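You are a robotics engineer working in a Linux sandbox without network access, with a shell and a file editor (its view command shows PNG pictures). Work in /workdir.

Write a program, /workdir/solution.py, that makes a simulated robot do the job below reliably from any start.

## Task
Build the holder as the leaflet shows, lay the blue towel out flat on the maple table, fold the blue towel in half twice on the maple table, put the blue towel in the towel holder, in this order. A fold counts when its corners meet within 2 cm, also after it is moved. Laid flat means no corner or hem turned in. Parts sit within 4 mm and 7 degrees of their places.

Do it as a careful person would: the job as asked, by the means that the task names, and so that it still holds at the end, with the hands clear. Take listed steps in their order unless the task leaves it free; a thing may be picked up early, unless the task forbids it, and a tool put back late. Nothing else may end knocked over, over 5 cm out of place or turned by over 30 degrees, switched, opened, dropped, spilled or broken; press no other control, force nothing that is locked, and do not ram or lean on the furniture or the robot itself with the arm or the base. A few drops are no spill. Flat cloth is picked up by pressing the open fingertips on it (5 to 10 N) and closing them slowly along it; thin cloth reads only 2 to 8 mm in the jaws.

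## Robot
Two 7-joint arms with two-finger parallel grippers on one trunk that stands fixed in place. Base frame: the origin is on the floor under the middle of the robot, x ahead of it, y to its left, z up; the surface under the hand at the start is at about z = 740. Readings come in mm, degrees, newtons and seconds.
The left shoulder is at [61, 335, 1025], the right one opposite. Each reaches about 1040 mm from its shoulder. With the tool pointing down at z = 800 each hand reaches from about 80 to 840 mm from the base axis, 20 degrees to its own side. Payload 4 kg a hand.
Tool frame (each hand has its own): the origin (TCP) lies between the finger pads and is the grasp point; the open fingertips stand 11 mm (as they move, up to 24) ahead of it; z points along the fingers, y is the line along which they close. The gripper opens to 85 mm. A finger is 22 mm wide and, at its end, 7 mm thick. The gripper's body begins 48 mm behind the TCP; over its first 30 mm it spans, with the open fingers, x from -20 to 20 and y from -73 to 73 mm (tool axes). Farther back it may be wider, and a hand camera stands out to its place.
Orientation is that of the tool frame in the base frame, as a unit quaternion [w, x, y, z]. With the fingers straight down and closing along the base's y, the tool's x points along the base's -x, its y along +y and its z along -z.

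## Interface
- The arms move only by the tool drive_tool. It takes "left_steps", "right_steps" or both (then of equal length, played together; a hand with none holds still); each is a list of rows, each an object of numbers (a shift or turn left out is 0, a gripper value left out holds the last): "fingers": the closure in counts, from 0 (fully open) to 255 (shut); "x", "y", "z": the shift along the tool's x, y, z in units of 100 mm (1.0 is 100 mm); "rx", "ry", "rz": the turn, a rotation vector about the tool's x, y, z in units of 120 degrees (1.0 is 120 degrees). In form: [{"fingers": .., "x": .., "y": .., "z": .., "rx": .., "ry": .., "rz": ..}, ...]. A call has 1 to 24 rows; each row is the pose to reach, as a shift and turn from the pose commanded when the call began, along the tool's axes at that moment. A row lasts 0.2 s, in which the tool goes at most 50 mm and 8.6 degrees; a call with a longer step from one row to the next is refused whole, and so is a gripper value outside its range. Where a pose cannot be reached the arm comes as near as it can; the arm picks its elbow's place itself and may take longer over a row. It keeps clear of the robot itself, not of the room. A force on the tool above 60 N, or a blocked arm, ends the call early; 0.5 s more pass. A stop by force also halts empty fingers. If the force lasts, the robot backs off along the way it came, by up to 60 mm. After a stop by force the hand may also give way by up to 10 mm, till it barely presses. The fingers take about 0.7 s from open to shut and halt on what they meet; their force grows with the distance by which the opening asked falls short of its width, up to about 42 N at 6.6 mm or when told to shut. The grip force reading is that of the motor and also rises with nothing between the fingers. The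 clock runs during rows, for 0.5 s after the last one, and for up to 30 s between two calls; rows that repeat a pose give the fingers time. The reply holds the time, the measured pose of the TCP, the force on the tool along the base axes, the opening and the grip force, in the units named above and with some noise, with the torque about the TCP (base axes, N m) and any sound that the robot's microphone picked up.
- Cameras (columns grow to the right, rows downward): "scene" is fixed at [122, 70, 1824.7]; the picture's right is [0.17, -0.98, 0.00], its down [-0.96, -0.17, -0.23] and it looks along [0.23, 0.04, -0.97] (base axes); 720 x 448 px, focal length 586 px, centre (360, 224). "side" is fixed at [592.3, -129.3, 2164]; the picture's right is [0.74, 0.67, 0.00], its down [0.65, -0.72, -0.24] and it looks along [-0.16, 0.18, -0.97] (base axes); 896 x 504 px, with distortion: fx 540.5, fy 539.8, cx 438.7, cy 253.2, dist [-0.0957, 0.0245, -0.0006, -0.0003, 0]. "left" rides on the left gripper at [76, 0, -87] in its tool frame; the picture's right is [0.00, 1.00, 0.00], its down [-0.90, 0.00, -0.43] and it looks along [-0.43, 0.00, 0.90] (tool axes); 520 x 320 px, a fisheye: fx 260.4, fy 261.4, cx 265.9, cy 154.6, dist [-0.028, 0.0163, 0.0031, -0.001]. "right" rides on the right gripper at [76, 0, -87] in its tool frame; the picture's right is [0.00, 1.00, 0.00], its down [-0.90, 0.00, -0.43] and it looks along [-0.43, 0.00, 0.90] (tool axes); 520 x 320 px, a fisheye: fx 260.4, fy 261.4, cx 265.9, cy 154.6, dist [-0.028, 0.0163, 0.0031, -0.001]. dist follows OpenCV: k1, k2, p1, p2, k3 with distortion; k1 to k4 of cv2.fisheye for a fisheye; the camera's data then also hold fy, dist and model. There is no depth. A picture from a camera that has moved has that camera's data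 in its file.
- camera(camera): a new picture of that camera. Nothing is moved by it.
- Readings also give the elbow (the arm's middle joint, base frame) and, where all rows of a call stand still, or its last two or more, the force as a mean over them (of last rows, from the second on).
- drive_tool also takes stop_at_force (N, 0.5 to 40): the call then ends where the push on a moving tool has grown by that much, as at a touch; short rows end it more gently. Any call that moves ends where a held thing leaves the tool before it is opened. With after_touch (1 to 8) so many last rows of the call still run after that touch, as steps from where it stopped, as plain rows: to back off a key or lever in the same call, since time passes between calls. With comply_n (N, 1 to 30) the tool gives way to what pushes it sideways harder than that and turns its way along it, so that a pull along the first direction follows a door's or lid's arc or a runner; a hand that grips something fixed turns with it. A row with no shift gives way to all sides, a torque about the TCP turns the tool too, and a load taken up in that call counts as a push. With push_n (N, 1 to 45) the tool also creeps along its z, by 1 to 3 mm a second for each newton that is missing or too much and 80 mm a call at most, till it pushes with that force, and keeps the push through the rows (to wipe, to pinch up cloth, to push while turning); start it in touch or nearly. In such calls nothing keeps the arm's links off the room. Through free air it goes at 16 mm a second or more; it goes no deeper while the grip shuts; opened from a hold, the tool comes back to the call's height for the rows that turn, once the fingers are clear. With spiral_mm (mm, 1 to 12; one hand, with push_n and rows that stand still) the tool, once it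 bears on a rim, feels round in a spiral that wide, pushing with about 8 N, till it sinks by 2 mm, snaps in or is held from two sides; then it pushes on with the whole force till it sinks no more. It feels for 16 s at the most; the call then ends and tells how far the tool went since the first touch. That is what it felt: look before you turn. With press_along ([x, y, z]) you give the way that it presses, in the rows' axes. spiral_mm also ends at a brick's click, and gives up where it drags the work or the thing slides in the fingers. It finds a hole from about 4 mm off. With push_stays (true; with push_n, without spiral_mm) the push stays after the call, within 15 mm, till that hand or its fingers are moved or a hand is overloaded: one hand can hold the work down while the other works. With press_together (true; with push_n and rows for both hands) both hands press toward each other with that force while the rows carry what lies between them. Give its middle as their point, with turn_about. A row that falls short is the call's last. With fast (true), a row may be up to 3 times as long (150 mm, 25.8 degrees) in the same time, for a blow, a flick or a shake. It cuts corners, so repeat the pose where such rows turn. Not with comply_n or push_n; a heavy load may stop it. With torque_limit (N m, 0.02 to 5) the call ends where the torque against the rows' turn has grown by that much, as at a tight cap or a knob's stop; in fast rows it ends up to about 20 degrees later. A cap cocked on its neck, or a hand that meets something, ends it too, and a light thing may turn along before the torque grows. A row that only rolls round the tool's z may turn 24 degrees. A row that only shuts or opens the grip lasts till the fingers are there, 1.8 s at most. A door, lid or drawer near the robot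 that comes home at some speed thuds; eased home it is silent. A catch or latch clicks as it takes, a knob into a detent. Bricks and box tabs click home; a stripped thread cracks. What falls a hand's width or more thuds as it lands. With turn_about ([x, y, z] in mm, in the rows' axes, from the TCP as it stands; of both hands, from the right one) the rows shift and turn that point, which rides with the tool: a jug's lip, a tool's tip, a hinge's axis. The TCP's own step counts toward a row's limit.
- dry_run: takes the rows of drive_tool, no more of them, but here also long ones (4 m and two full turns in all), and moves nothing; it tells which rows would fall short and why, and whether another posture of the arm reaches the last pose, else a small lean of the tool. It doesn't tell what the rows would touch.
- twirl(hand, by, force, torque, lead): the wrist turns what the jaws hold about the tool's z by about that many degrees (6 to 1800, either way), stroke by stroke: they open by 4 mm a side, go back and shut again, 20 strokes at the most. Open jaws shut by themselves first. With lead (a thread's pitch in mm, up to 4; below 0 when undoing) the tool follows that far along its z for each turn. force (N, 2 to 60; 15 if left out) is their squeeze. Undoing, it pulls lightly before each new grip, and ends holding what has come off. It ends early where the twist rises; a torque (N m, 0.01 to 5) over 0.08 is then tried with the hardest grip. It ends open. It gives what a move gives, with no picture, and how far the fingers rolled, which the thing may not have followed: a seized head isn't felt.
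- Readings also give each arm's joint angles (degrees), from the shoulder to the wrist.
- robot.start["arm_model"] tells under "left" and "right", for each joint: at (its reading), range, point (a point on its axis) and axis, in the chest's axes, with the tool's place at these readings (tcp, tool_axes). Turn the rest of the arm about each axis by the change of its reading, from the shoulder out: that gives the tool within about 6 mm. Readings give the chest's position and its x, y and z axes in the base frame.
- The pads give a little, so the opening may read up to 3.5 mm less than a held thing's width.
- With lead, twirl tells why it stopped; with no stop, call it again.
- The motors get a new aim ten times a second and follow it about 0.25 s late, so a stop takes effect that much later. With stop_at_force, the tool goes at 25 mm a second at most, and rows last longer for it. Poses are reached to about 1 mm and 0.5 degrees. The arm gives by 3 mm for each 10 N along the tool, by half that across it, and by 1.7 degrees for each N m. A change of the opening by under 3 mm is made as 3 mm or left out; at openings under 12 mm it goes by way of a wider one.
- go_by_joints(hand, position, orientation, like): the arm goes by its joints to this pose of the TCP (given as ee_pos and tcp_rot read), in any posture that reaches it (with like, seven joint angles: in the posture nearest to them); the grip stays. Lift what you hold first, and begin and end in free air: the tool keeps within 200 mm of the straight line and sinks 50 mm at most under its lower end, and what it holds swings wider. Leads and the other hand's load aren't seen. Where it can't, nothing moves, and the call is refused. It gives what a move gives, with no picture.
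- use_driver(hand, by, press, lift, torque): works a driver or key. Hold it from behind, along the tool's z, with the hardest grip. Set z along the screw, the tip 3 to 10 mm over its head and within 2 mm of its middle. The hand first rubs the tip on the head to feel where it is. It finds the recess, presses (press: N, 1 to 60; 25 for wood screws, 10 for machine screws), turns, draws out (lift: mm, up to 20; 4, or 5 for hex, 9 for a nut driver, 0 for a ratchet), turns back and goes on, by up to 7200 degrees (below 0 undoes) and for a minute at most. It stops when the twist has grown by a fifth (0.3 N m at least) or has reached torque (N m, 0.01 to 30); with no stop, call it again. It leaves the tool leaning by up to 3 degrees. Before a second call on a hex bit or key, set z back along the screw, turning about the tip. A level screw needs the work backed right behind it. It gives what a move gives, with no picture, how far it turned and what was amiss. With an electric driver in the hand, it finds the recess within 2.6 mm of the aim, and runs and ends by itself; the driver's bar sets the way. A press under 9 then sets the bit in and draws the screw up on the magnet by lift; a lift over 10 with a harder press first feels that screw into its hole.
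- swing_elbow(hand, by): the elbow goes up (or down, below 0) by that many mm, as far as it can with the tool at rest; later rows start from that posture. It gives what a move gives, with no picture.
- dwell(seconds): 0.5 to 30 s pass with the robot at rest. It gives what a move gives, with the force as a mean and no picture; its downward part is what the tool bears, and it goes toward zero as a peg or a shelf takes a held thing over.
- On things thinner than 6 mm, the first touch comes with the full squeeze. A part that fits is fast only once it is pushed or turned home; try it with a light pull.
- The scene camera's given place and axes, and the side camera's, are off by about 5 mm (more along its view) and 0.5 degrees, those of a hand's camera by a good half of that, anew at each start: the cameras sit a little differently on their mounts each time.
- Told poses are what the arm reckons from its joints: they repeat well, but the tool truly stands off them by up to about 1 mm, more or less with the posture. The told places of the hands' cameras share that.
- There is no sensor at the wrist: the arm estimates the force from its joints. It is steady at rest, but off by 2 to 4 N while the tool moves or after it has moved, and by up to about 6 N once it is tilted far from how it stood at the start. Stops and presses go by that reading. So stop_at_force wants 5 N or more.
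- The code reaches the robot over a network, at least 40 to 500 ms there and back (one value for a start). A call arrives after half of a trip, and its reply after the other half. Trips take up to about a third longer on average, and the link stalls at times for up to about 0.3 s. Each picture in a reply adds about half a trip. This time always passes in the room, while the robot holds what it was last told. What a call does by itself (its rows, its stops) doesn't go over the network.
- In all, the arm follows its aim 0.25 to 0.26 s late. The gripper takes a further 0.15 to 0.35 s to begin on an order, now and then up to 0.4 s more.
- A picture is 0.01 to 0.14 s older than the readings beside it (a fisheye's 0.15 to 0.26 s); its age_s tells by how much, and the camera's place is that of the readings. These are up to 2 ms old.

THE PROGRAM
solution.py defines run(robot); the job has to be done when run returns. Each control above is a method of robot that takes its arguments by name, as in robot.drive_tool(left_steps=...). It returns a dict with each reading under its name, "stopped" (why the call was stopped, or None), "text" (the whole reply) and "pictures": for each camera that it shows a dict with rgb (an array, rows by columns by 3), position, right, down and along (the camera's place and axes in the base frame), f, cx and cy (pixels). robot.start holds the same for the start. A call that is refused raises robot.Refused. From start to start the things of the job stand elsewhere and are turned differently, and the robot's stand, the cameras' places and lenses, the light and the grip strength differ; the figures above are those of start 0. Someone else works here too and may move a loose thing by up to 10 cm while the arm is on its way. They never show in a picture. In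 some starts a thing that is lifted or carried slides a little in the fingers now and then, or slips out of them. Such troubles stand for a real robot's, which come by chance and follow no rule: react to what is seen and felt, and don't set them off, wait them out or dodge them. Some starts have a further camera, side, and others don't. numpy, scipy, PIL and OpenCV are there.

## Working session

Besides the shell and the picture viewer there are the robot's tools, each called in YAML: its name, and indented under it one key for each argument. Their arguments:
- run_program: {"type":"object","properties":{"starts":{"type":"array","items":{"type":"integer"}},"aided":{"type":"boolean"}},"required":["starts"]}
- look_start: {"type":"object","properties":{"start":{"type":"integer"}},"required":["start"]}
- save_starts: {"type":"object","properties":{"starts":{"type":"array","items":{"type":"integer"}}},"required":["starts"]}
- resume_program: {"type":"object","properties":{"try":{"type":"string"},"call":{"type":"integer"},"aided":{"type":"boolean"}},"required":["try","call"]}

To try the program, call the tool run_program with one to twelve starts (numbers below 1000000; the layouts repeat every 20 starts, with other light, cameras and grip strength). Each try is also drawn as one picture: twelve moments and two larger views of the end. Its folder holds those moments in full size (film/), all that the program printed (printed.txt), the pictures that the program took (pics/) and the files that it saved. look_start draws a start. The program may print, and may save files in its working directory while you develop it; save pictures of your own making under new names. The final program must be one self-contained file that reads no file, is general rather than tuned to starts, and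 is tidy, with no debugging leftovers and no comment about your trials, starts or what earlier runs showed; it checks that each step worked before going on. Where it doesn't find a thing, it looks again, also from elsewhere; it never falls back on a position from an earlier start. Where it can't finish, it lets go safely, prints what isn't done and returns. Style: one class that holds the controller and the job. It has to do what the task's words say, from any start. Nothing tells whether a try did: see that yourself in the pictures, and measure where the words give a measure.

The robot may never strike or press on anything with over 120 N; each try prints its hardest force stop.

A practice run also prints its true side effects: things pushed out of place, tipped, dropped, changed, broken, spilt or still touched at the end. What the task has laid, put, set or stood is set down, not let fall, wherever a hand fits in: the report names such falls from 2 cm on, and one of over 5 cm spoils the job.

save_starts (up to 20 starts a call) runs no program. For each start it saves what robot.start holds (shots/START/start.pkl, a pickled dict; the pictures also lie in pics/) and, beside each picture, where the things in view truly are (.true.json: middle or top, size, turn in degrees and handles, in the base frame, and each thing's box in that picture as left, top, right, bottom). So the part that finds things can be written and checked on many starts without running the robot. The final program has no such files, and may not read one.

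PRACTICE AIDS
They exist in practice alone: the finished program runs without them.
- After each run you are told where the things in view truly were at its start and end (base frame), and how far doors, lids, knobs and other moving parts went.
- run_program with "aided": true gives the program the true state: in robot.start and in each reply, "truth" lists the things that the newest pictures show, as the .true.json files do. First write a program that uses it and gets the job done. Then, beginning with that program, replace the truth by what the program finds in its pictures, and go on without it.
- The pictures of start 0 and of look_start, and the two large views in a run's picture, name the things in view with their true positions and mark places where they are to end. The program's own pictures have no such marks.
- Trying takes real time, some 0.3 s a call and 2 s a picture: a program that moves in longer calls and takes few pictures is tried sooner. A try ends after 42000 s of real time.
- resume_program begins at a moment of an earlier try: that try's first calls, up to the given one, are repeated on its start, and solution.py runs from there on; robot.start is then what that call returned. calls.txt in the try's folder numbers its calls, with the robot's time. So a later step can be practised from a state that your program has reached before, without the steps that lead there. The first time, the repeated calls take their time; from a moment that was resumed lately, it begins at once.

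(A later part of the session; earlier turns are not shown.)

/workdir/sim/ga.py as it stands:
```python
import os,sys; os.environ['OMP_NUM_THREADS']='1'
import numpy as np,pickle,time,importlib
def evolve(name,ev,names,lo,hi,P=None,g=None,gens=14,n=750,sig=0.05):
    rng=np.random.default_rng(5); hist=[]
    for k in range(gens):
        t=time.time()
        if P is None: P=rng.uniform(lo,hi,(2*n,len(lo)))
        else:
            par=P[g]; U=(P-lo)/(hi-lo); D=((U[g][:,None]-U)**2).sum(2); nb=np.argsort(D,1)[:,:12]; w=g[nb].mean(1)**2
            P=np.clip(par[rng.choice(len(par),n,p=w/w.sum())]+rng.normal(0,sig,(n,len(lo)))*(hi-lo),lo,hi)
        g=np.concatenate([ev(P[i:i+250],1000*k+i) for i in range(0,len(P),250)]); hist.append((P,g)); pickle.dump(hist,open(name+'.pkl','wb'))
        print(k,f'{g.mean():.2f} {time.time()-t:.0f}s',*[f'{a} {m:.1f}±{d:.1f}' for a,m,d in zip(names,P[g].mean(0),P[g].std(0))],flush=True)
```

```bash
cd /workdir; cat src/c_see.py src/d_build.py
```

```text
    # ------------------------------------------------------------------ seeing

    def look(self, hand):
        return self.develop(hand, self.robot.camera(camera=hand)['pictures'][hand], self.width(hand))

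    def develop(self, hand, picture, width=OPEN):
        """Turn a hand camera's picture into a view with maps of the materials in it."""
        rgb = picture['rgb'].astype(np.float32)
        view = SimpleNamespace(
            hand=hand, told=np.array(picture['position'], float),
            told_axes=np.array([picture['right'], picture['down'], picture['along']], float).T,
            focal=np.array([picture['f'], picture['fy']]), centre=np.array([picture['cx'], picture['cy']]),
            dist=np.array(picture['dist'], float), grey=cv2.GaussianBlur(rgb.mean(2), (0, 0), 0.7))
        self.aim(view)
        x, y = np.meshgrid(*((np.arange(n) - c) / f for n, c, f in zip(rgb.shape[1::-1], view.centre, view.focal)))
        angle = radius = np.hypot(x, y) + 1e-9
        for _ in range(3):
            angle = radius / np.polyval([*view.dist[::-1], 1], angle ** 2)
        view.rays = np.dstack([x * np.sin(angle) / radius, y * np.sin(angle) / radius, np.cos(angle)])
        if width > OPEN - 5:
            fingers = (y > 0.56) | ((y > 0.12) & (abs(x) > 0.30) & (abs(x) < 0.28 + 1.7 * y))
        else:
            fingers = (abs(x) < 0.1) | ((y > 0.07) & (abs(x) < 0.23)) | (y > 0.27)
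        view.free = (~fingers & (radius < 0.97)).astype(np.float32)
        view.free[[0, 1, -2, -1]] = 0
        red, green, blue = np.moveaxis(np.log(cv2.GaussianBlur(rgb, (0, 0), 0.8) + 4), -1, 0)
        warm, cool = red - green, blue - green
        table = (overhead(view, view.free, TABLE) > 0.99) & (abs(GRID[..., 0] - 390) < 170)
        light, peak, *tones = (overhead(view, image, TABLE)[table]
                               for image in (green, cv2.dilate(rgb.max(2), np.ones((3, 3))), warm, cool))
        maple = (light > np.percentile(light, 80) - 0.35) & (peak < 252) & (tones[1] < -0.15)
        if maple.sum() > self.tint[hand][0]:
            self.tint[hand] = maple.sum(), *(np.median(tone[maple]) for tone in tones)
        warm, cool = warm - self.tint[hand][1], cool - self.tint[hand][2]
        redness = warm + 0.45 * cool        # shadows leave this as it is
        level = np.percentile(view.grey[view.free > 0], 75)
        lit = np.clip((view.grey / level - 0.12) / 0.15, 0, 1)
        view.walnut = np.clip((redness - 0.075) / 0.04, -1, 1) * lit * view.free
        slope = np.hypot(np.hypot(*np.gradient(np.log(view.grey + 0.1 * level))),
                         np.hypot(*np.gradient(np.clip(redness, -0.02, 0.17))) * 5 * lit)
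        view.ridge = (slope / np.hypot(cv2.dilate(slope, np.ones((5, 5))), 0.05)) ** 2 * view.free
        view.blueness = cool - warm         # 0 on the table, 0.4 on white and over 1 on the towel's blue
        return view

    def aim(self, view):
        """Place the view's camera by what is known of its mount."""
        shift, turn = self.mount[view.hand][:3], self.mount[view.hand][3:]
        view.place = view.told + view.told_axes @ shift
        view.axes = view.told_axes @ Rotation.from_rotvec(turn, degrees=True).as_matrix()

    def edges(self, view, thing, others, span):
        """The part's visible outline points, their normals, and how many pixels off the edge is found."""
        points, normals = outline(thing, view.place)
        step = normals * np.linalg.norm(points - view.place, axis=1, keepdims=True) / view.focal[0]
        offsets = np.arange(-span - 1, span + 1.1, 0.5)
        probes = points[:, None] + offsets[:, None] * step[:, None]
        keep = sample(view, view.free, probes).min(1) > 0.99
        for other in others:
            keep &= ~hits(other, view.place, points + 3 * step) & ~hits(other, view.place, points)
        profile = sample(view, view.grey, probes)
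        rise = (profile[:, 2:] - profile[:, :-2]) / (profile.mean(1, keepdims=True) + 15)
        peak = np.argmax((rise * np.exp(-(offsets[1:-1] / span) ** 2 / 2))[:, 1:-1], 1) + 1
        before, top, after = (rise[np.arange(len(rise)), peak + k] for k in (-1, 0, 1))
        found = offsets[peak + 1] + 0.25 * np.clip((after - before) / np.maximum(2 * top - before - after, 1e-6), -2, 2)
        return points[keep], normals[keep], found[keep], np.clip(top[keep] / 0.12, 0, 1) ** 2

    def fit(self, thing, views, others=(), calibrate=False, spans=(9, 6, 4, 3, 2.5, 2.5)):
        """Move the part, and if asked the camera's mount, onto the edges seen. Gives the share that fits."""
        hand, share = views[0].hand, 0.0
        spread = np.array([30, 30, 10, 1, 3, 3, 3, 0.3, 0.3, 0.3])      # part, edge blur, camera shift and turn
        spread[3:] *= 1 if calibrate else 1e-3
        for span in spans:
            rows, found, weights = [], [], []
            for view in views:
                points, normals, offsets, strength = self.edges(view, thing, others, span)
                rays = points - view.place
                gain = normals * view.focal[0] / np.linalg.norm(rays, axis=1, keepdims=True)
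                rows.append(np.column_stack([
                    gain[:, :2], np.radians(np.cross(points - thing.middle, gain)[:, 2]), np.ones(len(gain)),
                    -gain @ view.axes, -np.radians(np.cross(rays, gain)) @ view.axes]))
                found.append(offsets)
                weights.append(strength)
            rows, found, weights = np.vstack(rows), np.concatenate(found), np.concatenate(weights)
            if len(found) < 20:
                return 0.0
            prior = np.concatenate([np.zeros(4), -self.mount[hand] * calibrate])
            error = found
            for width in (span, span / 2, span / 4, span / 4):
                weighted = rows.T * weights / (1 + (error / width) ** 2)
                change = np.linalg.solve(weighted @ rows + np.diag(spread ** -2.0),
                                         weighted @ found + prior * spread ** -2.0)
                error = found - rows @ change
            vars(thing).update(vars(standing(BASE, thing.middle[:2] + change[:2], TABLE, thing.yaw + change[2])))
            if calibrate:
                self.mount[hand] = self.mount[hand] + change[4:]
                for view in views:
                    self.aim(view)
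            share = float(np.mean((abs(error) < 1.2) & (weights > 0.1)))
        return share

    def see_slats(self, views):
        """The loose slats that show in the views."""
        grooves = [standing(GROOVE, local(self.base, 0, side * GROOVE_OFFSET), TABLE + BASE[2] - GROOVE[2], self.base.yaw)
                   for side in (-1, 1)]
        table = standing((600, 1110, 0), (420, self.base.middle[1] + 305), TABLE, 0)
        known = [self.slat_place(name) for name in self.seated]
        sizes, found = [SIDE, SIDE, CROSS][len(known):], []
        while sizes:
            for view in views:
                rays = view.rays @ view.axes.T
                ground = view.place[:2] + rays[..., :2] * (TABLE - view.place[2]) / np.minimum(rays[..., 2:], -0.01)
                on_base, *others = (hits(thing, view.place, view.place + rays)
                                    for thing in (self.base, *grooves, *known, *found))
                new = view.free * inside(table, ground) * ~np.any(others, 0)
                plain = sum(cv2.erode(new * region, np.ones((5, 5))) for region in (on_base, ~on_base))
                maps = np.dstack([np.where(on_base, 0.5, view.walnut) * new, (view.ridge - 0.3) * plain])
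                view.unexplained = cv2.GaussianBlur(maps.astype(np.float32), (0, 0), 0.6)
            score, slat = best_slat(sizes, views)
            self.say(slat and f'  see{len(views)} {score:.2f} {slat.size[0]} {slat.middle} {slat.yaw:.0f} up{slat.axes[:, 2] * 10}' or 'none', [])
            if score < 0.3:
                break
            slat.score = score
            found.append(slat)
            sizes.remove(slat.size)
        return found

    def towel_in(self, views, z=TABLE + 2):
        """The towel's outline and top views of what all views agree on at this height; None if it does not show."""
        tones = [np.where(overhead(view, view.free, z) > 0.99, overhead(view, view.blueness, z), np.nan) for view in views]
        low, high = (np.nan_to_num(extreme.reduce(tones)) for extreme in (np.fmin, np.fmax))
        pale = np.clip((low - 0.2) / 0.1, 0, 1)
        near = cv2.dilate((high > 0.8).astype(np.uint8), disc(23))
        _, labels = cv2.connectedComponents(near * (pale > 0.5))
        areas = np.bincount(labels[high > 0.8], minlength=2)[1:]
        if areas.max() * CELL ** 2 < 5000:
            return None
        cloth = (labels == areas.argmax() + 1) & (low > 0.35 * cv2.dilate(low, disc(5)))
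        cloth = cv2.morphologyEx(cloth.astype(np.uint8), cv2.MORPH_CLOSE, disc(9))
        shape = max(cv2.findContours(cloth, cv2.RETR_EXTERNAL, cv2.CHAIN_APPROX_NONE)[0], key=len)
        outline = GRID[shape[:, 0, 1], shape[:, 0, 0]]
        corners, stray = four_sides(outline)
        return SimpleNamespace(
            blue=np.clip((low - 0.55) / 0.3, 0, 1), white=pale * np.clip((1 - high) / 0.3, 0, 1), cloth=cloth,
            other=(pale > 0.5) & (near == 0), outline=outline, corners=corners, stray=stray, middle=GRID[cloth > 0].mean(0),
            sides=np.linalg.norm(corners - np.roll(corners, -1, 0), axis=1))

    # ------------------------------------------------------------------ building the holder

    def slat_place(self, name):
        """Where a slat belongs on the base as last seen."""
        base, top = self.base, TABLE + BASE[2]
        if name == 'cross':
            return standing(CROSS, local(base, NOTCH_OFFSET), top, base.yaw + 90)
        return standing(SIDE, local(base, 0, GROOVE_OFFSET if name == 'left' else -GROOVE_OFFSET), top - GROOVE[2], base.yaw)

    def see_base(self, views):
        """Find the base in the views, and with it the mount of a camera not yet calibrated. True if it was found."""
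        view = views[-1]
        guesses = [(self.base.middle[:2], self.base.yaw)] if self.base else []
        for xy, yaw in chain(guesses, oblongs(overhead(view, view.walnut, TABLE + BASE[2]), BASE, 20, 0.4)):
            known, mount = self.base, self.mount[view.hand]
            self.base = standing(BASE, xy, TABLE, yaw)
            slats = [self.slat_place(name) for name in self.seated]
            if self.fit(self.base, views, slats, view.hand not in self.calibrated, (9, 9, 9, 6, 6, 4, 3, 2.5, 2.5)) > 0.7:
                return True
            self.base, self.mount[view.hand] = known, mount
            for other in views:
                self.aim(other)
        return False

    def find_base(self, hand, yaw=None):
        """Look for the base where it was, then from higher up along the table."""
        places = [(np.array([380.0, y]), 1180) for y in (-200, -50, -350, 150)]
        self.use(hand)
        for xy, height in ([(self.base.middle[:2], 1060)] if self.base else []) + places:
            for _ in range(2):
                self.travel({hand: self.vantage(hand, xy, height, yaw)}, hold=1)
                if not self.see_base([self.look(hand)]):
                    break
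                if height < 1100 and np.linalg.norm(self.base.middle[:2] - xy) < 30:
                    return
                xy, height = self.base.middle[:2], 1060
        raise RuntimeError('the base of the holder was not found')

    def calibrate(self, hand):
        """Learn how the hand's camera sits from views of the base with the hand turned and shifted."""
        for _ in range(3):
            self.find_base(hand)
            views = []
            for yaw, across in ((-260, 0), (-180, 80), (-180, -80), (-100, 0)):
                aim = self.vantage(hand, local(self.base, 0, across), 1035, self.base.yaw + yaw)
                if self.reaches(hand, aim):
                    with suppress(RuntimeError):
                        self.travel({hand: aim}, hold=1)
                        views.append(self.look(hand))
            if len(views) > 1 and self.see_base(views):
                self.calibrated.add(hand)
                return
        raise RuntimeError('a camera could not be calibrated')

    def inspect(self, slat):
        """Three views across a slat, from the hand that is nearer to it."""
        hand, xy = 'left' if slat.middle[1] > 0 else 'right', slat.middle[:2]
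        self.use(hand)
        yaw = wrap(slat.yaw - 90, self.easy_yaw(hand, xy), 180)
        views = []
        for slant in (-21, 0, 21):
            self.travel({hand: self.vantage(hand, xy, 1030, yaw, slant, 14)}, widths={hand: OPEN}, hold=1)
            views.append(self.look(hand))
        return views

    def find_slat(self, size, near):
        """Look for a slat of this size near a place, then all along the table. Gives it and the others seen."""
        for spot in (near, *(np.array([380.0, y]) for y in (500, 300, 100, -100, -300))):
            hand = 'left' if spot[1] > 0 else 'right'
            self.use(hand)
            self.travel({hand: self.vantage(hand, spot, 1150, -180)}, widths={hand: OPEN}, hold=1)
            slats = self.see_slats([self.look(hand)]) or [standing(size, spot, TABLE, 0)]
            guess = min(slats, key=lambda slat: np.linalg.norm(slat.middle[:2] - spot))
            for _ in range(3):
                slats = self.see_slats(self.inspect(guess))
                slat = min((slat for slat in slats if slat.size == size), default=None,
                           key=lambda slat: np.linalg.norm(slat.middle[:2] - near) - 400 * slat.score)
                if slat is None:
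                    break
                if np.linalg.norm((slat.middle - guess.middle)[:2]) < 45 and abs(wrap(slat.yaw - guess.yaw, 0, 180)) < 20:
                    return slat, [other for other in slats if other is not slat]
                guess = slat
        raise RuntimeError('a slat was not found')

    def stand(self, size):
        """Where on the base the left hand leaves a slat for the right one."""
        return standing(size, local(self.base, 0, 50), TABLE + BASE[2], self.base.yaw)

    def plan(self, hand, slat, name, along=0.0):
        """The most upright grip on the slat's faces with which the hand brings it to its seat, else to the stand."""
        goals = [(name, False)] + [(name, True)] * (name == 'cross') if (hand, name) != ('left', 'right') else []
        for goals in (goals, [('stand', False)] * (hand == 'left')):
            for pitch, yaw, (goal, turned) in product(sorted(range(-36, 29, 2), key=abs), (-180, 0), goals):
                plan = SimpleNamespace(grip=pose([along, 0, slat.size[2] / 2 - BITE], yaw, pitch), size=slat.size,
                                       goal=goal, turned=turned)
                tilts = (-6, 6) if goal in HANDS else (0,)
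                aims = [self.holding(hand, thing, plan.grip) + pose([0, 0, up], 0, tilt)
                        for thing, some in ((slat, (0,)), (self.target(plan), tilts))
                        for up, tilt in product((-5, max(0, CARRY - foot(thing))), some)]
                if all(self.reaches(hand, aim, 5) and abs(self.posture(hand, aim)[0] - 180 - aim[3]) < 162 for aim in aims):
                    return plan
        return None

    def target(self, plan):
        seat = self.stand(plan.size) if plan.goal == 'stand' else self.slat_place(plan.goal)
        return standing(seat.size, seat.middle[:2], foot(seat), seat.yaw + 180 * plan.turned)

    def grasp(self, hand, thing, grip, width, depth):
        """Move in along the fingers and close on a slat that is this wide. True if the hand has it."""
        aim = self.holding(hand, thing, grip)
        back = pose(-frame(*aim[3:])[:, 2], 0)
        self.travel({hand: aim + (depth + 14) * back}, widths={hand: min(width + 14, OPEN)})
        if not self.go({hand: aim}, step=8, stop_at_force=10):
            self.go({hand: self.at[hand] + 3 * back})
        if np.linalg.norm(self.at[hand][:3] - aim[:3]) < 8:
            self.grip([hand], 0)
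            if abs(self.width(hand) - width) < 4.5:
                self.held[hand] = width - 6
                return True
        self.let_go(hand, width)
        return False

    def let_go(self, hand, width=SIDE[1]):
        self.grip([hand], min(width + 14, OPEN))
        self.shift([hand], -(BITE + 25) * self.axes(hand)[:, 2], step=25)

    def lift(self, hand, thing):
        """Raise a grasped slat to where it clears the others and the towel."""
        self.shift([hand], [0, 0, CARRY + 25 - foot(thing)], step=14, ease=True)

    def crowding(self, slat, others):
        """The direction in which a lying slat has to move for the fingers to fit beside it, if any."""
        across = heading(slat.yaw + 90)
        for side, other in product((1, -1), others):
            beside = slat.middle[:2] + side * np.outer(np.arange(0, slat.size[2] / 2 + 42, 4), across)
            if other.axes[2, 2] > 0.7 and inside(other, beside, 6).any():
                return -side * across
        return None

    def nudge(self, hand, slat, toward):
        """Press on the slat, on its upper edge if it stands steeply, and drag it."""
        steep = abs(slat.axes[2, 2]) > 0.6
        spot = slat.middle + slat.axes @ (np.sign(slat.axes[2]) * slat.size / 2 * [0, 1, steep])
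        aim = pose(spot + [*(4 * toward * steep), 0], wrap(slat.yaw, self.easy_yaw(hand, spot), 180))
        self.travel({hand: aim + pose([0, 0, 20], 0)}, widths={hand: 0})
        self.go({hand: aim - pose([0, 0, 10], 0)}, step=4, stop_at_force=6)
        self.shift([hand], [*(toward * (70 if steep else 45)), 0], step=3, push_n=8 if steep else 12)
        self.shift([hand], [0, 0, 40])

    def turn_upright(self, giver, taker, slat, name, end):
        """Pick a lying slat up by its edges and pass it to the other hand. Gives that hand's plan."""
        side, face = 1 if taker == 'left' else -1, np.sign(slat.axes[2, 1])
        meeting = standing(slat.size, (410, self.base.middle[1] + 215), CARRY,
                           20 * side + 90 * (1 + face * side), 0, 45 * face)
        depth = 4 + drawn_back(slat.size[2])
        for along, pitch, yaw in product((32 * end, -32 * end), sorted(range(-20, 21, 4), key=abs), (-180, 0)):
            edges = pose([along, -face * depth, 0], yaw, pitch, -90 * face * np.cos(np.radians(yaw)))
            plan = self.plan(taker, meeting, name, -along)
            if plan and all(self.reaches(giver, self.holding(giver, thing, edges), -35) for thing in (slat, meeting)):
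                break
        else:
            return None
        if not self.grasp(giver, slat, edges, slat.size[2], depth):
            return None
        self.lift(giver, slat)
        self.go({giver: self.holding(giver, meeting, edges)}, step=30, ease=True)
        taken = self.grasp(taker, meeting, plan.grip, SIDE[1], BITE + 25)
        if not taken:
            self.go({giver: self.holding(giver, standing(slat.size, meeting.middle[:2], TABLE - 2, meeting.yaw, 0, 90 * face), edges)},
                    step=8, stop_at_force=9)
        self.let_go(giver, slat.size[2])
        self.use(taker)
        return plan if taken else None

    def approach(self, hand, plan):
        """Carry the held slat to the base, and see where the base is now."""
        over = standing(plan.size, local(self.base, 45, 135), CARRY, self.target(plan).yaw)
        self.go({hand: self.holding(hand, over, plan.grip)}, step=35, ease=True, hold=1)
        if not self.see_base([self.look(hand)]):
            self.find_base(hand, self.at[hand][3])
        self.say(f'base {self.base.middle[:2]} {self.base.yaw:.2f}', [hand])

    def seat_slat(self, hand, plan):
        """Lower the held slat into its place by feel. True if it is there."""
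        seat = self.target(plan)
        depth = rim = {'cross': 48.0, 'stand': 0.0}.get(plan.goal, GROOVE[2])

        def aim(along, across, height, tilt=0.0):
            xy = local(seat, along + seat.size[2] / 2 * np.sin(np.radians(tilt)), across)
            return self.holding(hand, standing(seat.size, xy, foot(seat) + rim + height, seat.yaw, tilt), plan.grip)

        def lower(along, across=0.0, end=-depth - 3):
            """Come down at this offset till the slat bears, and tell how far under the rim that is."""
            self.go({hand: aim(along, across, end)}, step=4, stop_at_force=9)
            return aim(0, 0, 0)[2] - self.tip(hand)[2]

        def hop(sunk, along):
            self.play({hand: [self.at[hand] + pose([0, 0, 2], 0), aim(along, 0, 2 - sunk)]})
            return lower(along)

        if plan.goal == 'stand':
            self.go({hand: aim(0, 0, 30)}, step=30, ease=True)
            lower(0, 0, -12)
            return True
        aside = 17 * np.sign((self.base.middle - seat.middle)[:2] @ heading(seat.yaw + 90))
        for lead, wide in ((1, 3.5), (-1, 5.0), (1, 7.0), (-1, 9.0)):
            self.go({hand: aim(7 * lead, aside, 30)}, step=30, ease=True)
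            # Setting the slat down beside its seat levels it in the fingers and gives the rim's height.
            rim -= lower(7 * lead, aside, -14)
            self.say(f'rim {rim:.1f}', [hand])
            self.shift([hand], [0, 0, 4])
            sweep = np.interp(np.arange(15), [0, 7, 12, 14], [-wide, wide, -wide, 0])
            if plan.goal == 'cross':
                self.play({hand: [aim(7 * lead, -wide, 3), *(aim(7 * lead, across, -3.5) for across in sweep)]})
                sunk = lower(7 * lead)
                self.say(f'swept {sunk:.1f}', [hand])
                if 4 < sunk < 19:       # only one end is in its notch
                    self.play({hand: [aim(7 * lead, 1.5 * across, -sunk - 3.5) for across in sweep]})
                    sunk = lower(7 * lead)
                    self.say(f'swept again {sunk:.1f}', [hand])
                offsets = SEARCH if sunk > 16 else ()
            else:
                back, tilt = -lead * 3 * wide, lead * 6
                self.play({hand: [aim(back, -wide, 3, tilt), *(aim(back, across, -3.5, tilt) for across in sweep),
                                  aim(back, 0, -8, tilt), aim(back / 2, 0, -8, tilt), aim(0, 0, -8, tilt),
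                                  aim(lead, 0, -8, tilt / 2)]})
                sunk = lower(lead)
                self.say(f'swept {sunk:.1f}', [hand])
                offsets = lead * np.arange(3.5, 14, 2.5) if sunk > 3 else ()
            for along in offsets:
                if sunk < depth - 2.5:
                    sunk = hop(sunk, along)
                    self.say(f'hop {along} {sunk:.1f}', [hand])
            if sunk >= depth - 2.5:
                return True
            self.shift([hand], [0, 0, 2 * max(sunk, 0) + 12], step=10)
            self.approach(hand, plan)
            seat = self.target(plan)
        self.go({hand: aim(0, aside, 30)}, step=30, ease=True)
        lower(0, aside, -14)
        return False

    def pick_slat(self, name, slat, others, misses):
        """Take the slat as it stands or lies, or else move it to lie better. Gives the hand that has it and its plan."""
        hand, other = ('left', 'right') if slat.middle[1] > 120 else ('right', 'left')
        on_base = inside(self.base, slat.middle[:2])
        away = self.crowding(slat, others + [self.slat_place(seated) for seated in self.seated])
        self.use(hand)
        if slat.axes[2, 2] > 0.96 and misses % 3 < 2:
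            plan = self.plan(hand, slat, name)
            if not plan or not self.grasp(hand, slat, plan.grip, SIDE[1], BITE):
                return hand, None
            if on_base and slat.size == SIDE:
                self.shift([hand], [0, 0, TABLE + BASE[2] + 30 - foot(slat)], step=14, ease=True)
            else:
                self.lift(hand, slat)
                self.approach(hand, plan)
            return hand, plan
        if abs(slat.axes[2, 2]) < 0.6 and away is None and misses % 3 < 2:
            plan = self.turn_upright(hand, other, slat, name, (-1) ** misses)
            if plan:
                self.approach(other, plan)
            return other, plan
        rising = slat.axes[:2, 2] * np.sign(slat.axes[2, 2])
        if away is None and 0.1 < abs(slat.axes[2, 2]) < 0.98:
            away = -unit(rising)
        elif away is None:
            away = heading(wrap(slat.yaw, 0, 180) - 90 * np.sign(slat.middle[1] - self.base.middle[1] - 200))
        self.nudge(hand, slat, away)
        return hand, None

    def install(self, name):
        """Bring a slat to its seat, wherever it stands or has fallen."""
        size, near, misses, passed = self.slat_place(name).size, np.array([380.0, 540.0]), 0, False
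        for _ in range(16):
            if passed or inside(self.base, near, 40):
                self.find_base('right')
            slat, others = (self.stand(size), []) if passed else self.find_slat(size, near)
            misses = misses + 1 if np.linalg.norm(slat.middle[:2] - near) < 6 and not passed else 0
            near, passed = slat.middle[:2], False
            try:
                hand, plan = self.pick_slat(name, slat, others, misses)
                if plan:
                    there = self.seat_slat(hand, plan)
                    near, misses, passed = self.tip(hand)[:2], -1, plan.goal == 'stand'
                    self.let_go(hand)
                    if there and not passed:
                        return self.seated.append(name)
            except InterruptedError as slip:
                near, misses = slip.args[0], -1
                self.say('SLIPPED')
                self.set_down()
        raise RuntimeError('a slat did not go into its place')

    def build_holder(self):
        for hand in ('right', 'left'):
            self.calibrate(hand)
        for name in ('right', 'left', 'cross'):
            self.install(name)
```

```bash
cd /workdir; cat src/y_dev.py lab2.py e60.py e61.py; cat nd.py t29.py
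```

```text
import pickle, time, sys
np.set_printoptions(precision=1, suppress=True, linewidth=200)
class Spy:
    def __init__(s, robot):
        s.r = robot; s.Refused = robot.Refused; s.start = robot.start; s.n = 0; s.calls = 0; s.truth = robot.start.get('truth'); s.T = time.time(); s.last = None
        if 'left_ee_pos' not in s.start or 'chest position' not in s.start: s.start = s.dwell(seconds=0.5)
    def camera(s, camera):
        r = s.r.camera(camera=camera); s.n += 1; s.calls += 1; c = dict(r['pictures'][camera])
        if 'truth' in r: c['truth'] = s.truth = r['truth']
        c['reading'] = s.last and {k: v for k, v in s.last.items() if k not in ('pictures', 'text', 'arm_model', 'truth')}
        pickle.dump(c, open(f'p{s.n:03d}_{camera}_{sys._getframe(2).f_code.co_name.replace("_", "")}.pkl', 'wb')); return r
    def __getattr__(s, name):
        def f(**k):
            r = getattr(s.r, name)(**k); s.calls += 1
            if 'left_ee_pos' in r: s.last = r
            with open('log.txt', 'a') as o: o.write(f"#{s.calls} {sys._getframe(1).f_code.co_name} { {a: b for a, b in k.items() if 'steps' not in a} } {r['text']}\n")
            return r
        return f
class Dev(TowelJob):
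    def say(s, tag, hs=HANDS):
        r = s.reading
        with open('say.txt', 'a') as o: print(tag, f"#{s.robot.calls} t{r['clock']:.0f}({time.time()-s.robot.T:.0f})", (r['stopped'] or '')[:7], *[f"{h[0]}: {s.tip(h)} F{r[h+'_contact_force']} w{r[h+'_grip_width']}" for h in hs], file=o)
    inject = 0; rng = None
    def play(s, paths, widths=None, **k):
        h = next(iter(paths))
        if s.inject and h in s.held and s.held[h] > 2 and not k and not widths and len(paths[h]) > 4:
            s.rng = s.rng or np.random.default_rng(int(s.robot.start['left_ee_pos'][0] * 1000 + s.robot.start['pictures']['left']['f'] * 100))
            if s.rng.random() < 0.3:
                s.inject -= 1; i = int(s.rng.integers(2, len(paths[h]))); w = s.held.pop(h) + 6
                TowelJob.play(s, {h: paths[h][:i + 1]}, {h: [0] * (i - 1) + [w + 12] * 2}); s.say('INJECT', [h]); s.held = {}
                raise InterruptedError(s.tip(h)[:2])
        return TowelJob.play(s, paths, widths, **k)
    def true(s, name, cam=None):
        if cam: s.robot.camera(cam)
        return [t for t in s.robot.truth if t['name'] == name]
    def layout(s):
        B = s.true('slat board')[0]['centre']
        L = [(360,461),(397,461),(392,469),(395,462),(367,467),(367,461),(390,461),(380,465),(380,415),(371,460),(369,470),(405,469),(380,468),(364,569),(359,466),(409,411),(384,466),(372,567),(396,462),(385,520)]
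        return int(np.argmin(np.linalg.norm(np.array(L) - B[:2], axis=1)))
    def towel_in(s, views, *a):
        t = TowelJob.towel_in(s, views, *a); T = s.true('blue towel') if s.robot.truth else []
        m = f'SEE p{s.robot.n} ' + (f'stray {t.stray:.0f} sides {t.sides.round()} mid {t.middle.round()}' if t else 'none')
        if T:
            C = np.array(T[0]['own_corners']); d = lambda i, j: round(float(np.linalg.norm(C[i] - C[j])))
            m += f" | open {T[0]['lies_open']} top {T[0]['top_z']:.0f} L {d(0,3)} {d(1,2)} S {d(0,1)} {d(2,3)} D {d(0,2)} {d(1,3)} {(C - [0,0,740]).astype(int).tolist()}".replace(', ', ',')
        s.say(m, []); return t
    def cn(s, tag='', cam='scene'):
        r = s.robot.r.camera(camera=cam); T = [t for t in r['truth'] if t['name'] == 'blue towel']
        if not T: s.say(tag + ' unseen', []); return None
        C = np.array(T[0]['own_corners']); d = lambda i, j: round(float(np.linalg.norm(C[i] - C[j])))
        s.say(f"{tag} open {T[0]['lies_open']} top {T[0]['top_z']:.0f} L {d(0,3)} {d(1,2)} S {d(0,1)} {d(2,3)} D {d(0,2)} {d(1,3)} {(C - [0,0,740]).astype(int).tolist()}".replace(', ', ','), []); return C
    def load(s, mounts):
        s.mount = {h: np.array(m) for h, m in mounts.items()}; s.calibrated = set(HANDS); s.robot.truth = s.robot.r.camera(camera='scene')['truth']
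        B = [t for t in s.true('towel holder') if 'centre' in t][0]; s.base = standing(BASE, B['centre'][:2], TABLE, B['yaw'] + 90)
class Batch(Dev):
    ims = []; stage = ''; assemble = True; snaps = {}; limit = 3300; rounds = 0; again = 0; folded = False
    W2, D3, D4, WN = (57, 55, 59), (112, 116, 109), (112, 116, 109), 48
    def snap(s, hand, tag, box=(130, 390, 100, 290), k=1.0):
        c = s.robot.r.camera(camera=hand)['pictures'][hand]['rgb'][box[2]:box[3], box[0]:box[1]]
        im = cv2.resize(np.ascontiguousarray(c[..., ::-1]), (260, 190), interpolation=cv2.INTER_AREA)
        cv2.putText(im, tag, (3, 14), 0, 0.5, (0, 0, 255), 1, cv2.LINE_AA); s.ims.append(im)
    def sheet(s, cols, name='sheet.png'):
        ims = s.ims + [0 * s.ims[0]] * (-len(s.ims) % cols)
        cv2.imwrite(name, np.vstack([np.hstack(ims[i:i + cols]) for i in range(0, len(ims), cols)]))
    def note(s, tag, extra='', T=None):
        T = [t for t in (T or s.robot.r.camera(camera='scene')['truth']) if t['name'] == 'blue towel']
        with open('note.txt', 'a') as o: print(repr((tag, s.robot.calls, T[0]['own_corners'] if T else None, [s.width(h) for h in HANDS], T[0]['top_z'] if T else 0, extra)), file=o)
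    def cn(s, tag):
        if s.stage in '234' and tag in ('closed', 'hung', 'low') or s.stage + tag in ('4over', '4free'): s.note(s.stage + tag)
        if tag in s.snaps.get(s.stage, ()): s.snap('left', f'{s.stage}{tag} {s.width("left")}')
    def begin(s, stage, t):
        s.stage = stage; s.folded |= stage == '1'
        s.note('at' + stage, t and (round(t.stray), t.sides.round().tolist()), s.robot.truth); s.say('BEGIN ' + stage, [])
        if time.time() - s.robot.T > s.limit and stage != '5': raise RuntimeError('time')
    def accept(s):
        s.rounds += 1; s.say('ACCEPT', []); return s.rounds > s.again
    def narrow(s, t): return s.WN if s.folded and t.cloth.sum() * 4 < 0.62 * 390 * 270 else PINCH
    def find_slat(s, *a):
        if s.robot.calls > 300: raise RuntimeError('slow assembly')
        return Dev.find_slat(s, *a)
    def job(s):
        try:
            if s.assemble: s.build_holder(); s.say('BUILT', [])
            else: [s.calibrate(hand) for hand in ('right', 'left')]
            open('mount.txt', 'w').write(repr({h: m.tolist() for h, m in s.mount.items()}))
            s.pack_towel()
        except (RuntimeError, InterruptedError, s.robot.Refused) as e: print('FAILED', repr(e))
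        finally:
            if s.ims: s.sheet(7)
def run(robot):
    J = Batch(Spy(robot)); k = J.layout() % 12; J.snaps = {'2': ('tent', 'closed'), '3': ('touch', 'closed'), '4': ('closed', 'low')}
    V = dict(W2=((56, 59, 54), (59, 56, 54))[k % 2], D3=((112, 116, 109), (115, 112, 109))[k // 2 % 2], WN=(48, 38, 30)[k % 3])
    V['D4'] = V['D3']; vars(J).update(V); J.again = 1
    open('V.txt', 'w').write(repr({a: b if a == 'WN' else b[0] for a, b in V.items()}))
    J.job()
    if k == 0: raise SystemError
VAR = dict(A=(None, 7, 14, 56), B=(None, 14, 14, 56), C=(4, 7, 14, 56), D=(25, 7, 14, 56), E=(25, 7, 0, 56), F=(45, 7, 0, 56), G=(4, 12, 0, 56), H=(None, 10, 0, 82))
class Exp(Batch):
    def gather(s, aims, width, push, pause):
        outward = dict.fromkeys(aims, (0, 0))
        s.go({h: a + pose(drawn_back(width) * frame(*a[3:])[:, 2], 0) for h, a in aims.items()}, step=8, stop_at_force=9)
        s.stroke(outward, width, pause, push)
        low = {h: s.at[h] + pose([0, 0, 2], 0) for h in aims}
        if pause:
            s.shift(aims, [0, 0, 7])
            s.play({h: [s.at[h]] * 7 for h in aims}, dict.fromkeys(aims, np.linspace(pause, -20, 8)[1:]))
        return low
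    def trial(s, towel, name):
        lift, push, pause, width = VAR[name]
        a, b, c, d = towel.corners
        right, left = (striped_middle(towel, (near + far) / 2, unit(far - near)) for near, far in ((a, b), (d, c)))
        grips, middle, turn = crease_grips(towel, right, left, (16, 15), (-360, -360), 6)
        aims = placed(grips, middle, turn)
        s.travel({h: aim + pose([0, 0, 45], 0) for h, aim in aims.items()}, widths=dict.fromkeys(aims, width))
        s.note('half', (name, left.round(1).tolist()), s.robot.truth)
        if lift is None:
            low = s.gather(aims, width, push, pause)
            s.shift(HANDS, [0, 0, 4], hold=2)
        else:
            low = s.gather({'right': aims['right']}, width, push, pause)
            s.shift(['right'], [0, 0, lift], step=10, hold=1)
            s.note('right'); s.snap('left', name + ' r')
            low.update(s.gather({'left': aims['left']}, width, push, pause))
            s.shift(['left'], [0, 0, 4], hold=2)
        s.note('closed'); s.snap('left', f'{name} {s.width("left")}')
        s.go(low, step=10)
        s.stroke(dict.fromkeys(HANDS, (0, 0)), 0, width + 4, 5)
        s.shift(HANDS, [0, 0, 70], step=20)
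    def refold(s, towel):
        a, b, c, d = towel.corners; drop = 170
        grips, middle, turn = crease_grips(towel, d + drop * unit(a - d), c + drop * unit(b - c), (15, 15), (-180, 0), 0)
        outward = heading(turn - 90)
        s.pinch(placed(grips, middle + PINCH / 2 * outward, turn), dict.fromkeys(HANDS, outward))
        s.note('repinched')
        s.go(placed(grips, middle, turn, drop + 45), step=20)
        s.note('rehung')
        s.crease_down(placed(grips, np.array([410, s.lane[0] + 125]), 0, 0, -30), heading(-90), drop + 15, 55)
    def pack_towel(s):
        slack = 0; n = 0; fresh = 0
        for attempt in range(60):
            if time.time() - s.robot.T > s.limit: return
            towel = s.see_towel(); T = s.true('blue towel')[0]; C = np.array(T['own_corners'])
            off = max(np.linalg.norm(C[3] - C[0]), np.linalg.norm(C[2] - C[1]))
            try:
                if measures(towel, FLAT, 11 + slack):
                    s.begin('1', towel); s.fold_once(towel); slack = 0; fresh = 2
                elif measures(towel, HALF, 14) and off < (16 if fresh else 9) and T['top_z'] < (762 if fresh else 758):
                    s.stage = 'x'; s.note('fresh', fresh, s.robot.truth); s.trial(towel, 'ABCDEFGH'[(s.k + 3 * n) % 8]); n += 1; fresh = 0
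                elif measures(towel, HALF, 34) and off < 45 and fresh >= 0 and s.redone < 2:
                    s.begin('R', towel); s.redone = s.redone + 1 if fresh == 1 else 0; s.refold(towel); fresh = 1
                else:
                    s.begin('O', towel); slack = min(slack + 3 * measures(towel, FLAT, 20), 6); s.redone = 0
                    s.open_out(towel, attempt, 36 if s.folded and towel.cloth.sum() * 4 < 0.62 * 390 * 270 else PINCH)
            except InterruptedError:
                s.say('SLIPPED'); s.set_down()
def run(robot):
    J = Exp(Spy(robot)); J.k = k = J.layout() % 12; J.assemble = False; J.limit = 2100; J.redone = 0
    open('V.txt', 'w').write('')
    J.job()
    if k == 0: raise SystemError
import sys,glob,numpy as np
run=int(sys.argv[1]); only=sys.argv[2:]
f=lambda v:','.join(str(int(round(x))) for x in v)
for d in sorted(glob.glob(f'runs/{run:03d}_start*')):
    if only and d[-3:] not in only: continue
    try: N=[eval(l) for l in open(d+'/note.txt')]
    except FileNotFoundError: print(d[-3:],'no notes'); continue
    o=[d[-3:]+' '+open(d+'/V.txt').read().replace("'",'').replace(' ','')]
    for tag,calls,c,w,top,ex in N:
        if tag in('closed','hung','low') or tag[1:] in ('low','over'): continue
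        if c is None: o.append(tag+'?'); continue
        c=np.array(c); M=max(np.linalg.norm(a-b) for a in c for b in c); d0=c-c[0]
        ex=f' {ex[0]}|{f(ex[1])}' if ex else ''
        if tag=='at1': o.append(f'\n  at1#{calls} D{np.linalg.norm(c[0]-c[2])-np.linalg.norm(c[1]-c[3]):.0f}{ex.split("|")[0]}')
        elif tag=='at2': o.append(f'at2 {f((c[3]-c[0])[:2])}/{f((c[2]-c[1])[:2])}{ex}')
        elif tag[1:]=='closed': o.append(f'w{w[0]}/{w[1]}')
        elif tag[1:]=='hung': o.append(f'h[{f(d0[1:,2])}]')
        elif M<70: o.append(f'\n   {tag}#{calls} M{M:.0f} c1:{f(d0[1,:2])} c2:{f(d0[2,:2])} c3:{f(d0[3,:2])} t{top-740:.0f}{ex}')
        else: o.append(f'{tag}#{calls}{ex.split("|")[0]}')
    print(*o)
import glob,numpy as np,sys
rows=[]; f=lambda v:','.join(str(int(round(x))) for x in v)
for d in sorted(glob.glob(f'runs/{sys.argv[1]}_start*/note.txt')):
    N=[eval(l) for l in open(d)]; seq=[]
    for i,n in enumerate(N):
        if n[2] is None: continue
        c=np.array(n[2])
        if n[0]=='fresh': fr=n[5]
        if n[0]=='half': h=c; name=n[5][0]; r=''
        g=lambda c:(lambda m:f'o{m[2]:.0f},{m[3]:.0f} i{m[1]:.0f},{m[0]:.0f} loss {m[2]-m[3]-m[1]+m[0]:.0f}')(c[:,0]-h[:,0])
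        if n[0]=='right': r='| R: '+g(c)
        if n[0]=='closed': rows.append(f"{name} {d[14:17]} f{fr} off {f((h[3]-h[0])[:2])}/{f((h[2]-h[1])[:2])} => {g(c)} w{n[3]} {r}"); seq.append(name)
        if n[0] in('atO','at1'): seq.append(n[0][2])
        if n[0]=='atR': seq.append(f'R({f((c[3]-c[0])[:2])}/{f((c[2]-c[1])[:2])})')
        if n[0]=='repinched': seq.append(f'w{n[3][0]}/{n[3][1]}')
    print(d[14:17],*seq)
print(*sorted(rows),sep='\n')
```

```bash
cd /workdir; cat sim/pn3.py sim/rg.py; cat mock.py
```

```text
from ga import *
from s2 import *
names='W da dz dz2 press end'.split()
lo=np.array([16,6,0,-4,60,-8]); hi=np.array([56,34,10,6,200,6])
def pinch2(P,seed,off=2.6):
    rng=np.random.default_rng(seed); B=len(P); W,da,dz,dz2,press,end=P.T
    s=rand(B,rng,kb=rng.uniform(0.04,0.15,B),press=press,mt=rng.uniform(0.25,0.5,B)); s.off=rng.normal(0,off,B); s.flat(s.off); s.phase(0.02); s.g=g=rng.uniform(0.06,0.2,B); x=rng.normal(0,1.3,B)
    s.put(x,3.5,W); s.phase(0.06,push=True); s.phase(0.03,W=W-0.5,push=True,drag=8); s.U[:,[10,31]]+=70j; s.phase(0.4,W=np.maximum(W-da,6),push=True,drag=8); s.phase(0.06,dz=dz,drag=8)
    s.phase(0.4,W=np.maximum(end,-3),dz=dz2,drag=8); s.w=s.W.copy(); s.g=3; s.phase(0.25,dz=60); return s
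def score(s): return np.nan_to_num(np.ptp(s.hung()+[0,-3,-7,3],axis=1),nan=99),s.w
def job(a): s=pinch2(*a); return np.c_[(*score(s),s.off)]
def many(P,seed=0,n=200): return np.vstack(pool(job,[(P[i:i+n],seed*100000+i) for i in range(0,len(P),n)]))
if __name__=='__main__':
    rng=np.random.default_rng(0); t=time.time(); P=rng.uniform(lo,hi,(3200,len(lo))); R=many(P); g=(R[:,0]<18)&(R[:,1]<9); pickle.dump([(P,g)],open('g3.pkl','wb')); pickle.dump(R,open('g3r.pkl','wb')); print(g.mean(),time.time()-t)
import os; os.environ['OMP_NUM_THREADS']='1'
from s2 import *
import pickle,time
P0=pickle.load(open(os.environ.get('PK','tight')+'.pkl','rb'))
names='r0 W0 d pin press W1 dz dx dr pin2 dz2 rise'.split()
lo=np.array([-10,24,8,-1.5,40,0,0,-12,-35,-1,-4,-0.5]); hi=np.array([42,84,70,1.5,200,0.8,14,12,35,1,12,1.0])
def regrip(P,seed,idx=None):
    rng=np.random.default_rng(seed); B=len(P); r0,W0,d,pin,press,W1,dz,dx,dr,pin2,dz2,rise=P.T
    s=P0.pick(rng.integers(P0.B,size=B) if idx is None else idx); s.press=press.copy(); a=np.radians(r0); s.E0=s.ends()
    x=d+rng.uniform(-2,2,B)-W0/2*np.cos(a); z=np.maximum(14-W0/2*np.sin(a),2+(W0/2+7)*np.abs(np.sin(a)))
    s.put(x,z+10,W0,r0); s.phase(0.12,dz=-10); s.phase(0.25,push=True)
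    s.phase(0.45,W=W0*W1,push=rise<0.5,dz=(rise-0.5)*24,pin=pin); s.phase(0.14,dz=dz,dx=dx,roll=r0+dr); s.phase(0.3,W=-3,pin=pin2,dz=dz2); s.w=s.W.copy()
    s.g=2.5; s.phase(0.25,dz=55,roll=0); return s
def score(s):
    H=s.hung(); b=H[:,[0,3]].mean(1)-H[:,[1,2]].mean(1)
    tot=np.abs(H[:,0]+H[:,1]-H[:,2]-H[:,3])/2
    # ends after laying: top side gains about 3 (inner) and 10 (outer) on the bottom side
    E=H+[0,-3,-7,3]; return np.nan_to_num(np.ptp(E,axis=1),nan=99),s.w
def job(a): return np.c_[score(regrip(*a))]
def many(P,seed=0,n=250):
    return np.vstack(pool(job,[(P[i:i+n],seed*1000+i) for i in range(0,len(P),n)]))
if __name__=='__main__':
    t=time.time(); rng=np.random.default_rng(0)
    real=np.array([[2,48,d,1,100,0,0,0,0,1,4,0] for d in (22,26,30) for _ in range(40)]); R=many(real,n=60)
    for i in range(3): r=R[i*40:i*40+40]; print(f(np.sort(r[:,0])),'\n',np.sort(r[:,1]).round(0).astype(int))
    P=rng.uniform(lo,hi,(5000,len(lo))); R=many(P); pickle.dump((P,R),open('rs0.pkl','wb')); g=R[:,0]<19; print(g.mean(),time.time()-t)
    for j,n in enumerate(names):
        k=((P[:,j]-lo[j])/(hi[j]-lo[j])*8).astype(int); print(n,lo[j],hi[j],[round(100*g[k==i].mean()) for i in range(8)])
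"""Kinematic stand-in for smoke tests: python mock.py layout [layout...]"""
import sys,os,pickle,json,glob,numpy as np,cv2,importlib.util,io,contextlib,traceback
from scipy.spatial.transform import Rotation as Ro
sp=importlib.util.spec_from_file_location('sol','/workdir/solution.py'); S=importlib.util.module_from_spec(sp); sp.loader.exec_module(S)
class Mock:
    class Refused(Exception): pass
    def __init__(s,n):
        st=pickle.load(open(f'/workdir/shots/{n}/start.pkl','rb')); T={}
        for f in glob.glob(f'/workdir/shots/{n}/**/*.true.json',recursive=True):
            j=json.load(open(f))
            for t in (j if isinstance(j,list) else j['things']):
                if 'centre' in t: T[(t['name'],tuple(t['centre']))]=t
        s.T=list(T.values()); s.P={}
        for i,t in enumerate(s.T):
            sz={'towel holder':S.BASE,'side slat':S.SIDE,'cross slat':S.CROSS,'slat board':(290,140,12)}.get(t['name'])
            if sz: s.P[i]=S.standing(sz,t['centre'][:2],752 if sz[1]==10 else 740,t['yaw']+90)
            if t['name']=='towel holder': s.base=s.P[i]
        s.towel=S.standing((392,275,2),(390,[t for t in s.T if t['name']=='blue towel'][0]['centre'][1]),740,88)
        s.H={h:dict(p=np.array(st[h+'_ee_pos']),R=np.diag([-1.,1,-1]),w=85.,yaw=0.,held=None) for h in S.HANDS}
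        for h in S.HANDS: s.H[h]['R']=S.frame(-180); s.H[h]['yaw']=-180.
        s.t=0; s.calls=0; s.pics=0; s.start=s.read(); s.start['truth']=s.truth()
    def truth(s):
        for i,p in s.P.items(): s.T[i]=dict(s.T[i],centre=p.middle.round().tolist(),yaw=p.yaw-90,tilt=0)
        return [dict(t,own_corners=[[0,0,0]]*4,top_z=750) for t in s.T]
    def read(s,stopped=None):
        r={'stopped':stopped,'text':'','clock':s.t,'chest position':[0,0,1025]}
        for h,H in s.H.items():
            sh=np.array([61,335 if h=='left' else -335,1025]); w=H['p']-309*H['R'][:,2]; q=S.bearing(w-sh)-180-H['yaw']
            far=np.linalg.norm(w-sh); lean=np.degrees(np.arccos((w-sh)[2]/far)-np.arccos(np.clip((421**2+far**2-314**2)/(842*far),-1,1)))
            if s.calls>3 and lean<3: print('   MOCK lean',h,round(lean),H['p'].round(),s.calls)
            if s.calls>3 and (abs(q)>178 or not 262<np.linalg.norm(w-sh)<712): print('   MOCK reach',h,round(q),round(np.linalg.norm(w-sh)),H['p'].round())
            r.update({h+'_ee_pos':H['p'].tolist(),h+'_tcp_rot':np.roll(Ro.from_matrix(H['R']).as_quat(),1).tolist(),h+'_grip_width':H['w'],h+'_contact_force':[0,0,0],h+'_elbow':sh.tolist(),h+'_joint angles':[0,20,0,0,0,70]+[q if h=='left' else -q]})
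        return r
    def dwell(s,seconds): s.t+=seconds; return s.read()
    def drive_tool(s,stop_at_force=None,push_n=None,**k):
        stopped=None; s.calls+=1
        for h,H in s.H.items():
            rows=k.get(h+'_steps')
            if not rows: continue
            assert 1<=len(rows)<=24; p0,R0=H['p'].copy(),H['R'].copy()
            for r in rows:
                p=p0+R0@np.array([r['x'],r['y'],r['z']])*100; R=R0@Ro.from_rotvec(np.array([r['rx'],r['ry'],r['rz']])*120,degrees=True).as_matrix()
                if np.linalg.norm(p-H['p'])>50.01*(3 if k.get('fast') else 1) or S.angle_between(R,H['R'])>8.61*(3 if k.get('fast') else 1): raise s.Refused(f'step {np.linalg.norm(p-H["p"])} {S.angle_between(R,H["R"])}')
                H['p'],H['R']=p,R; H['yaw']=S.wrap(Ro.from_matrix(R*[-1,1,-1]).as_euler('ZXY',degrees=True)[0],H['yaw']); tip=p+24*R[:,2]
                if 'fingers' in r:
                    H['w']=85*(1-r['fingers']/255)
                    if H['w']>11: H['held']=None
                    elif H['held'] is None:
                        for P in s.P.values():
                            if P.size[1]==10 and np.linalg.norm((P.middle-tip)[:2])<8 and tip[2]<815: H['held']=(P,tip[2]-P.middle[2]); H['rel']=R.T@P.axes
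                    H['w']=10. if H['held'] else max(H['w'],2.5 if s.towel.size[0]>300 else 5)
                if H['held']:
                    P,dz=H['held']; P.middle=tip-[0,0,dz]; P.axes=R@H['rel']; P.yaw=S.bearing(P.axes[:,0]); d=(P.middle-s.base.middle)@s.base.axes
                    if stop_at_force:
                        floor=(747 if np.hypot(d[0],abs(d[1])-98)<2 else 753 if abs(abs(d[1])-98)<2 else 759) if P.size==S.SIDE else (759 if np.hypot(d[0]-110,d[1])<2 else 783 if abs(d[0]-110)<2 else 807)
                        e=floor-(P.middle[2]-P.size[2]/2)
                        if e>0: H['p'][2]+=e; P.middle[2]+=e; stopped='force'; break
            if h=='right' and abs(H["w"]-23)<0.2 and H['p'][2]<805 and 'fingers' in rows[0] and s.H['left']['p'][2]<805 and abs(s.H["left"]["w"]-23)<0.2:
                m=(s.H['left']['p']+H['p'])[:2]/2; L=s.towel.size[0]
                s.towel=S.standing((275,195,2),m+[0,75],740,0) if L>300 else S.standing((195,137,2),m+[45,0],740,90) if not S.inside(s.base,m) else S.standing((195,137,2),S.local(s.base,-18),760,s.base.yaw)
            if push_n: H['p'][2]+=20*S.inside(s.base,H['p'][:2])+742-(H['p']+24*H['R'][:,2])[2]
        s.t+=0.2*max(len(k.get(h+'_steps',[])) for h in S.HANDS)+0.7
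        return s.read(stopped)
    def camera(s,camera):
        s.pics+=1
        if camera not in s.H: return {'pictures':{camera:{}},'truth':s.truth()}
        H=s.H[camera]; R=H['R']; A=R@np.array([[0,1,0],[-0.9015,0,-0.4328],[-0.4328,0,0.9015]]).T; o=H['p']+R@[76,0,-87]
        x,y=np.meshgrid((np.arange(520)-260)/260,(np.arange(320)-160)/260); a=np.hypot(x,y)+1e-9; D=np.dstack([x/a*np.sin(a),y/a*np.sin(a),np.cos(a)])@A.T
        at=lambda z:o+D*((z-o[2])/np.minimum(D[...,2],-1e-3))[...,None]
        im=np.zeros((320,520,3))+[215,180,120]; G=at(742); m=S.inside(s.towel,G[...,:2]); im[m]=[60,110,170]
        im[m&(((G[...,:2]-s.towel.middle[:2])@S.heading(s.towel.yaw+90)+120)%39.5<13)]=[215,210,195]
        for P in sorted(s.P.values(),key=lambda P:(P.size[1]==10,-np.linalg.norm(P.middle-o))):
            im[S.hits(P,o,o+D)]=[225,220,205] if P.size[1]==140 else [80,50,32]; G=at(P.middle[2]+P.size[2]/2)[...,:2]
            if P.size[1]!=140: im[S.inside(P,G)]=[150,105,75]
            if P.size==S.SIDE: im[S.inside(S.standing((12,10,1),S.local(P,110),0,P.yaw),G)]=[40,25,15]
            if P.size==S.BASE:
                for sg in (1,-1): im[S.inside(S.standing(S.GROOVE,S.local(P,0,sg*98),0,P.yaw),G)]=[40,22,15]
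        if s.towel.middle[2]>755: im[S.inside(s.towel,at(765)[...,:2])]=[60,110,170]
        return {'truth':s.truth(),'pictures':{camera:dict(rgb=im.astype(np.uint8),position=o,right=A[:,0],down=A[:,1],along=A[:,2],f=260,fy=260,cx=260,cy=160,dist=[0,0,0,0])}}
os.makedirs('/tmp/mock',exist_ok=True); os.chdir('/tmp/mock')
for n in sys.argv[1:]:
    m=Mock(int(n)); out=io.StringIO()
    try:
        with contextlib.redirect_stdout(out): S.run(m)
    except Exception: out.write('CRASH '+traceback.format_exc()[-900:])
    L=out.getvalue().split('\n'); bad=[i for i,l in enumerate(L) if 'CRASH' in l]
    print(n,'t',round(m.t),'calls',m.calls,'pics',m.pics,*(L if os.environ.get('V') else [l for l in L if 'MOCK' in l or 'FAIL' in l or 'ot done' in l][:8]+(L[bad[0]:] if bad else [])),sep='\n' if bad or os.environ.get('V') else ' ')
```

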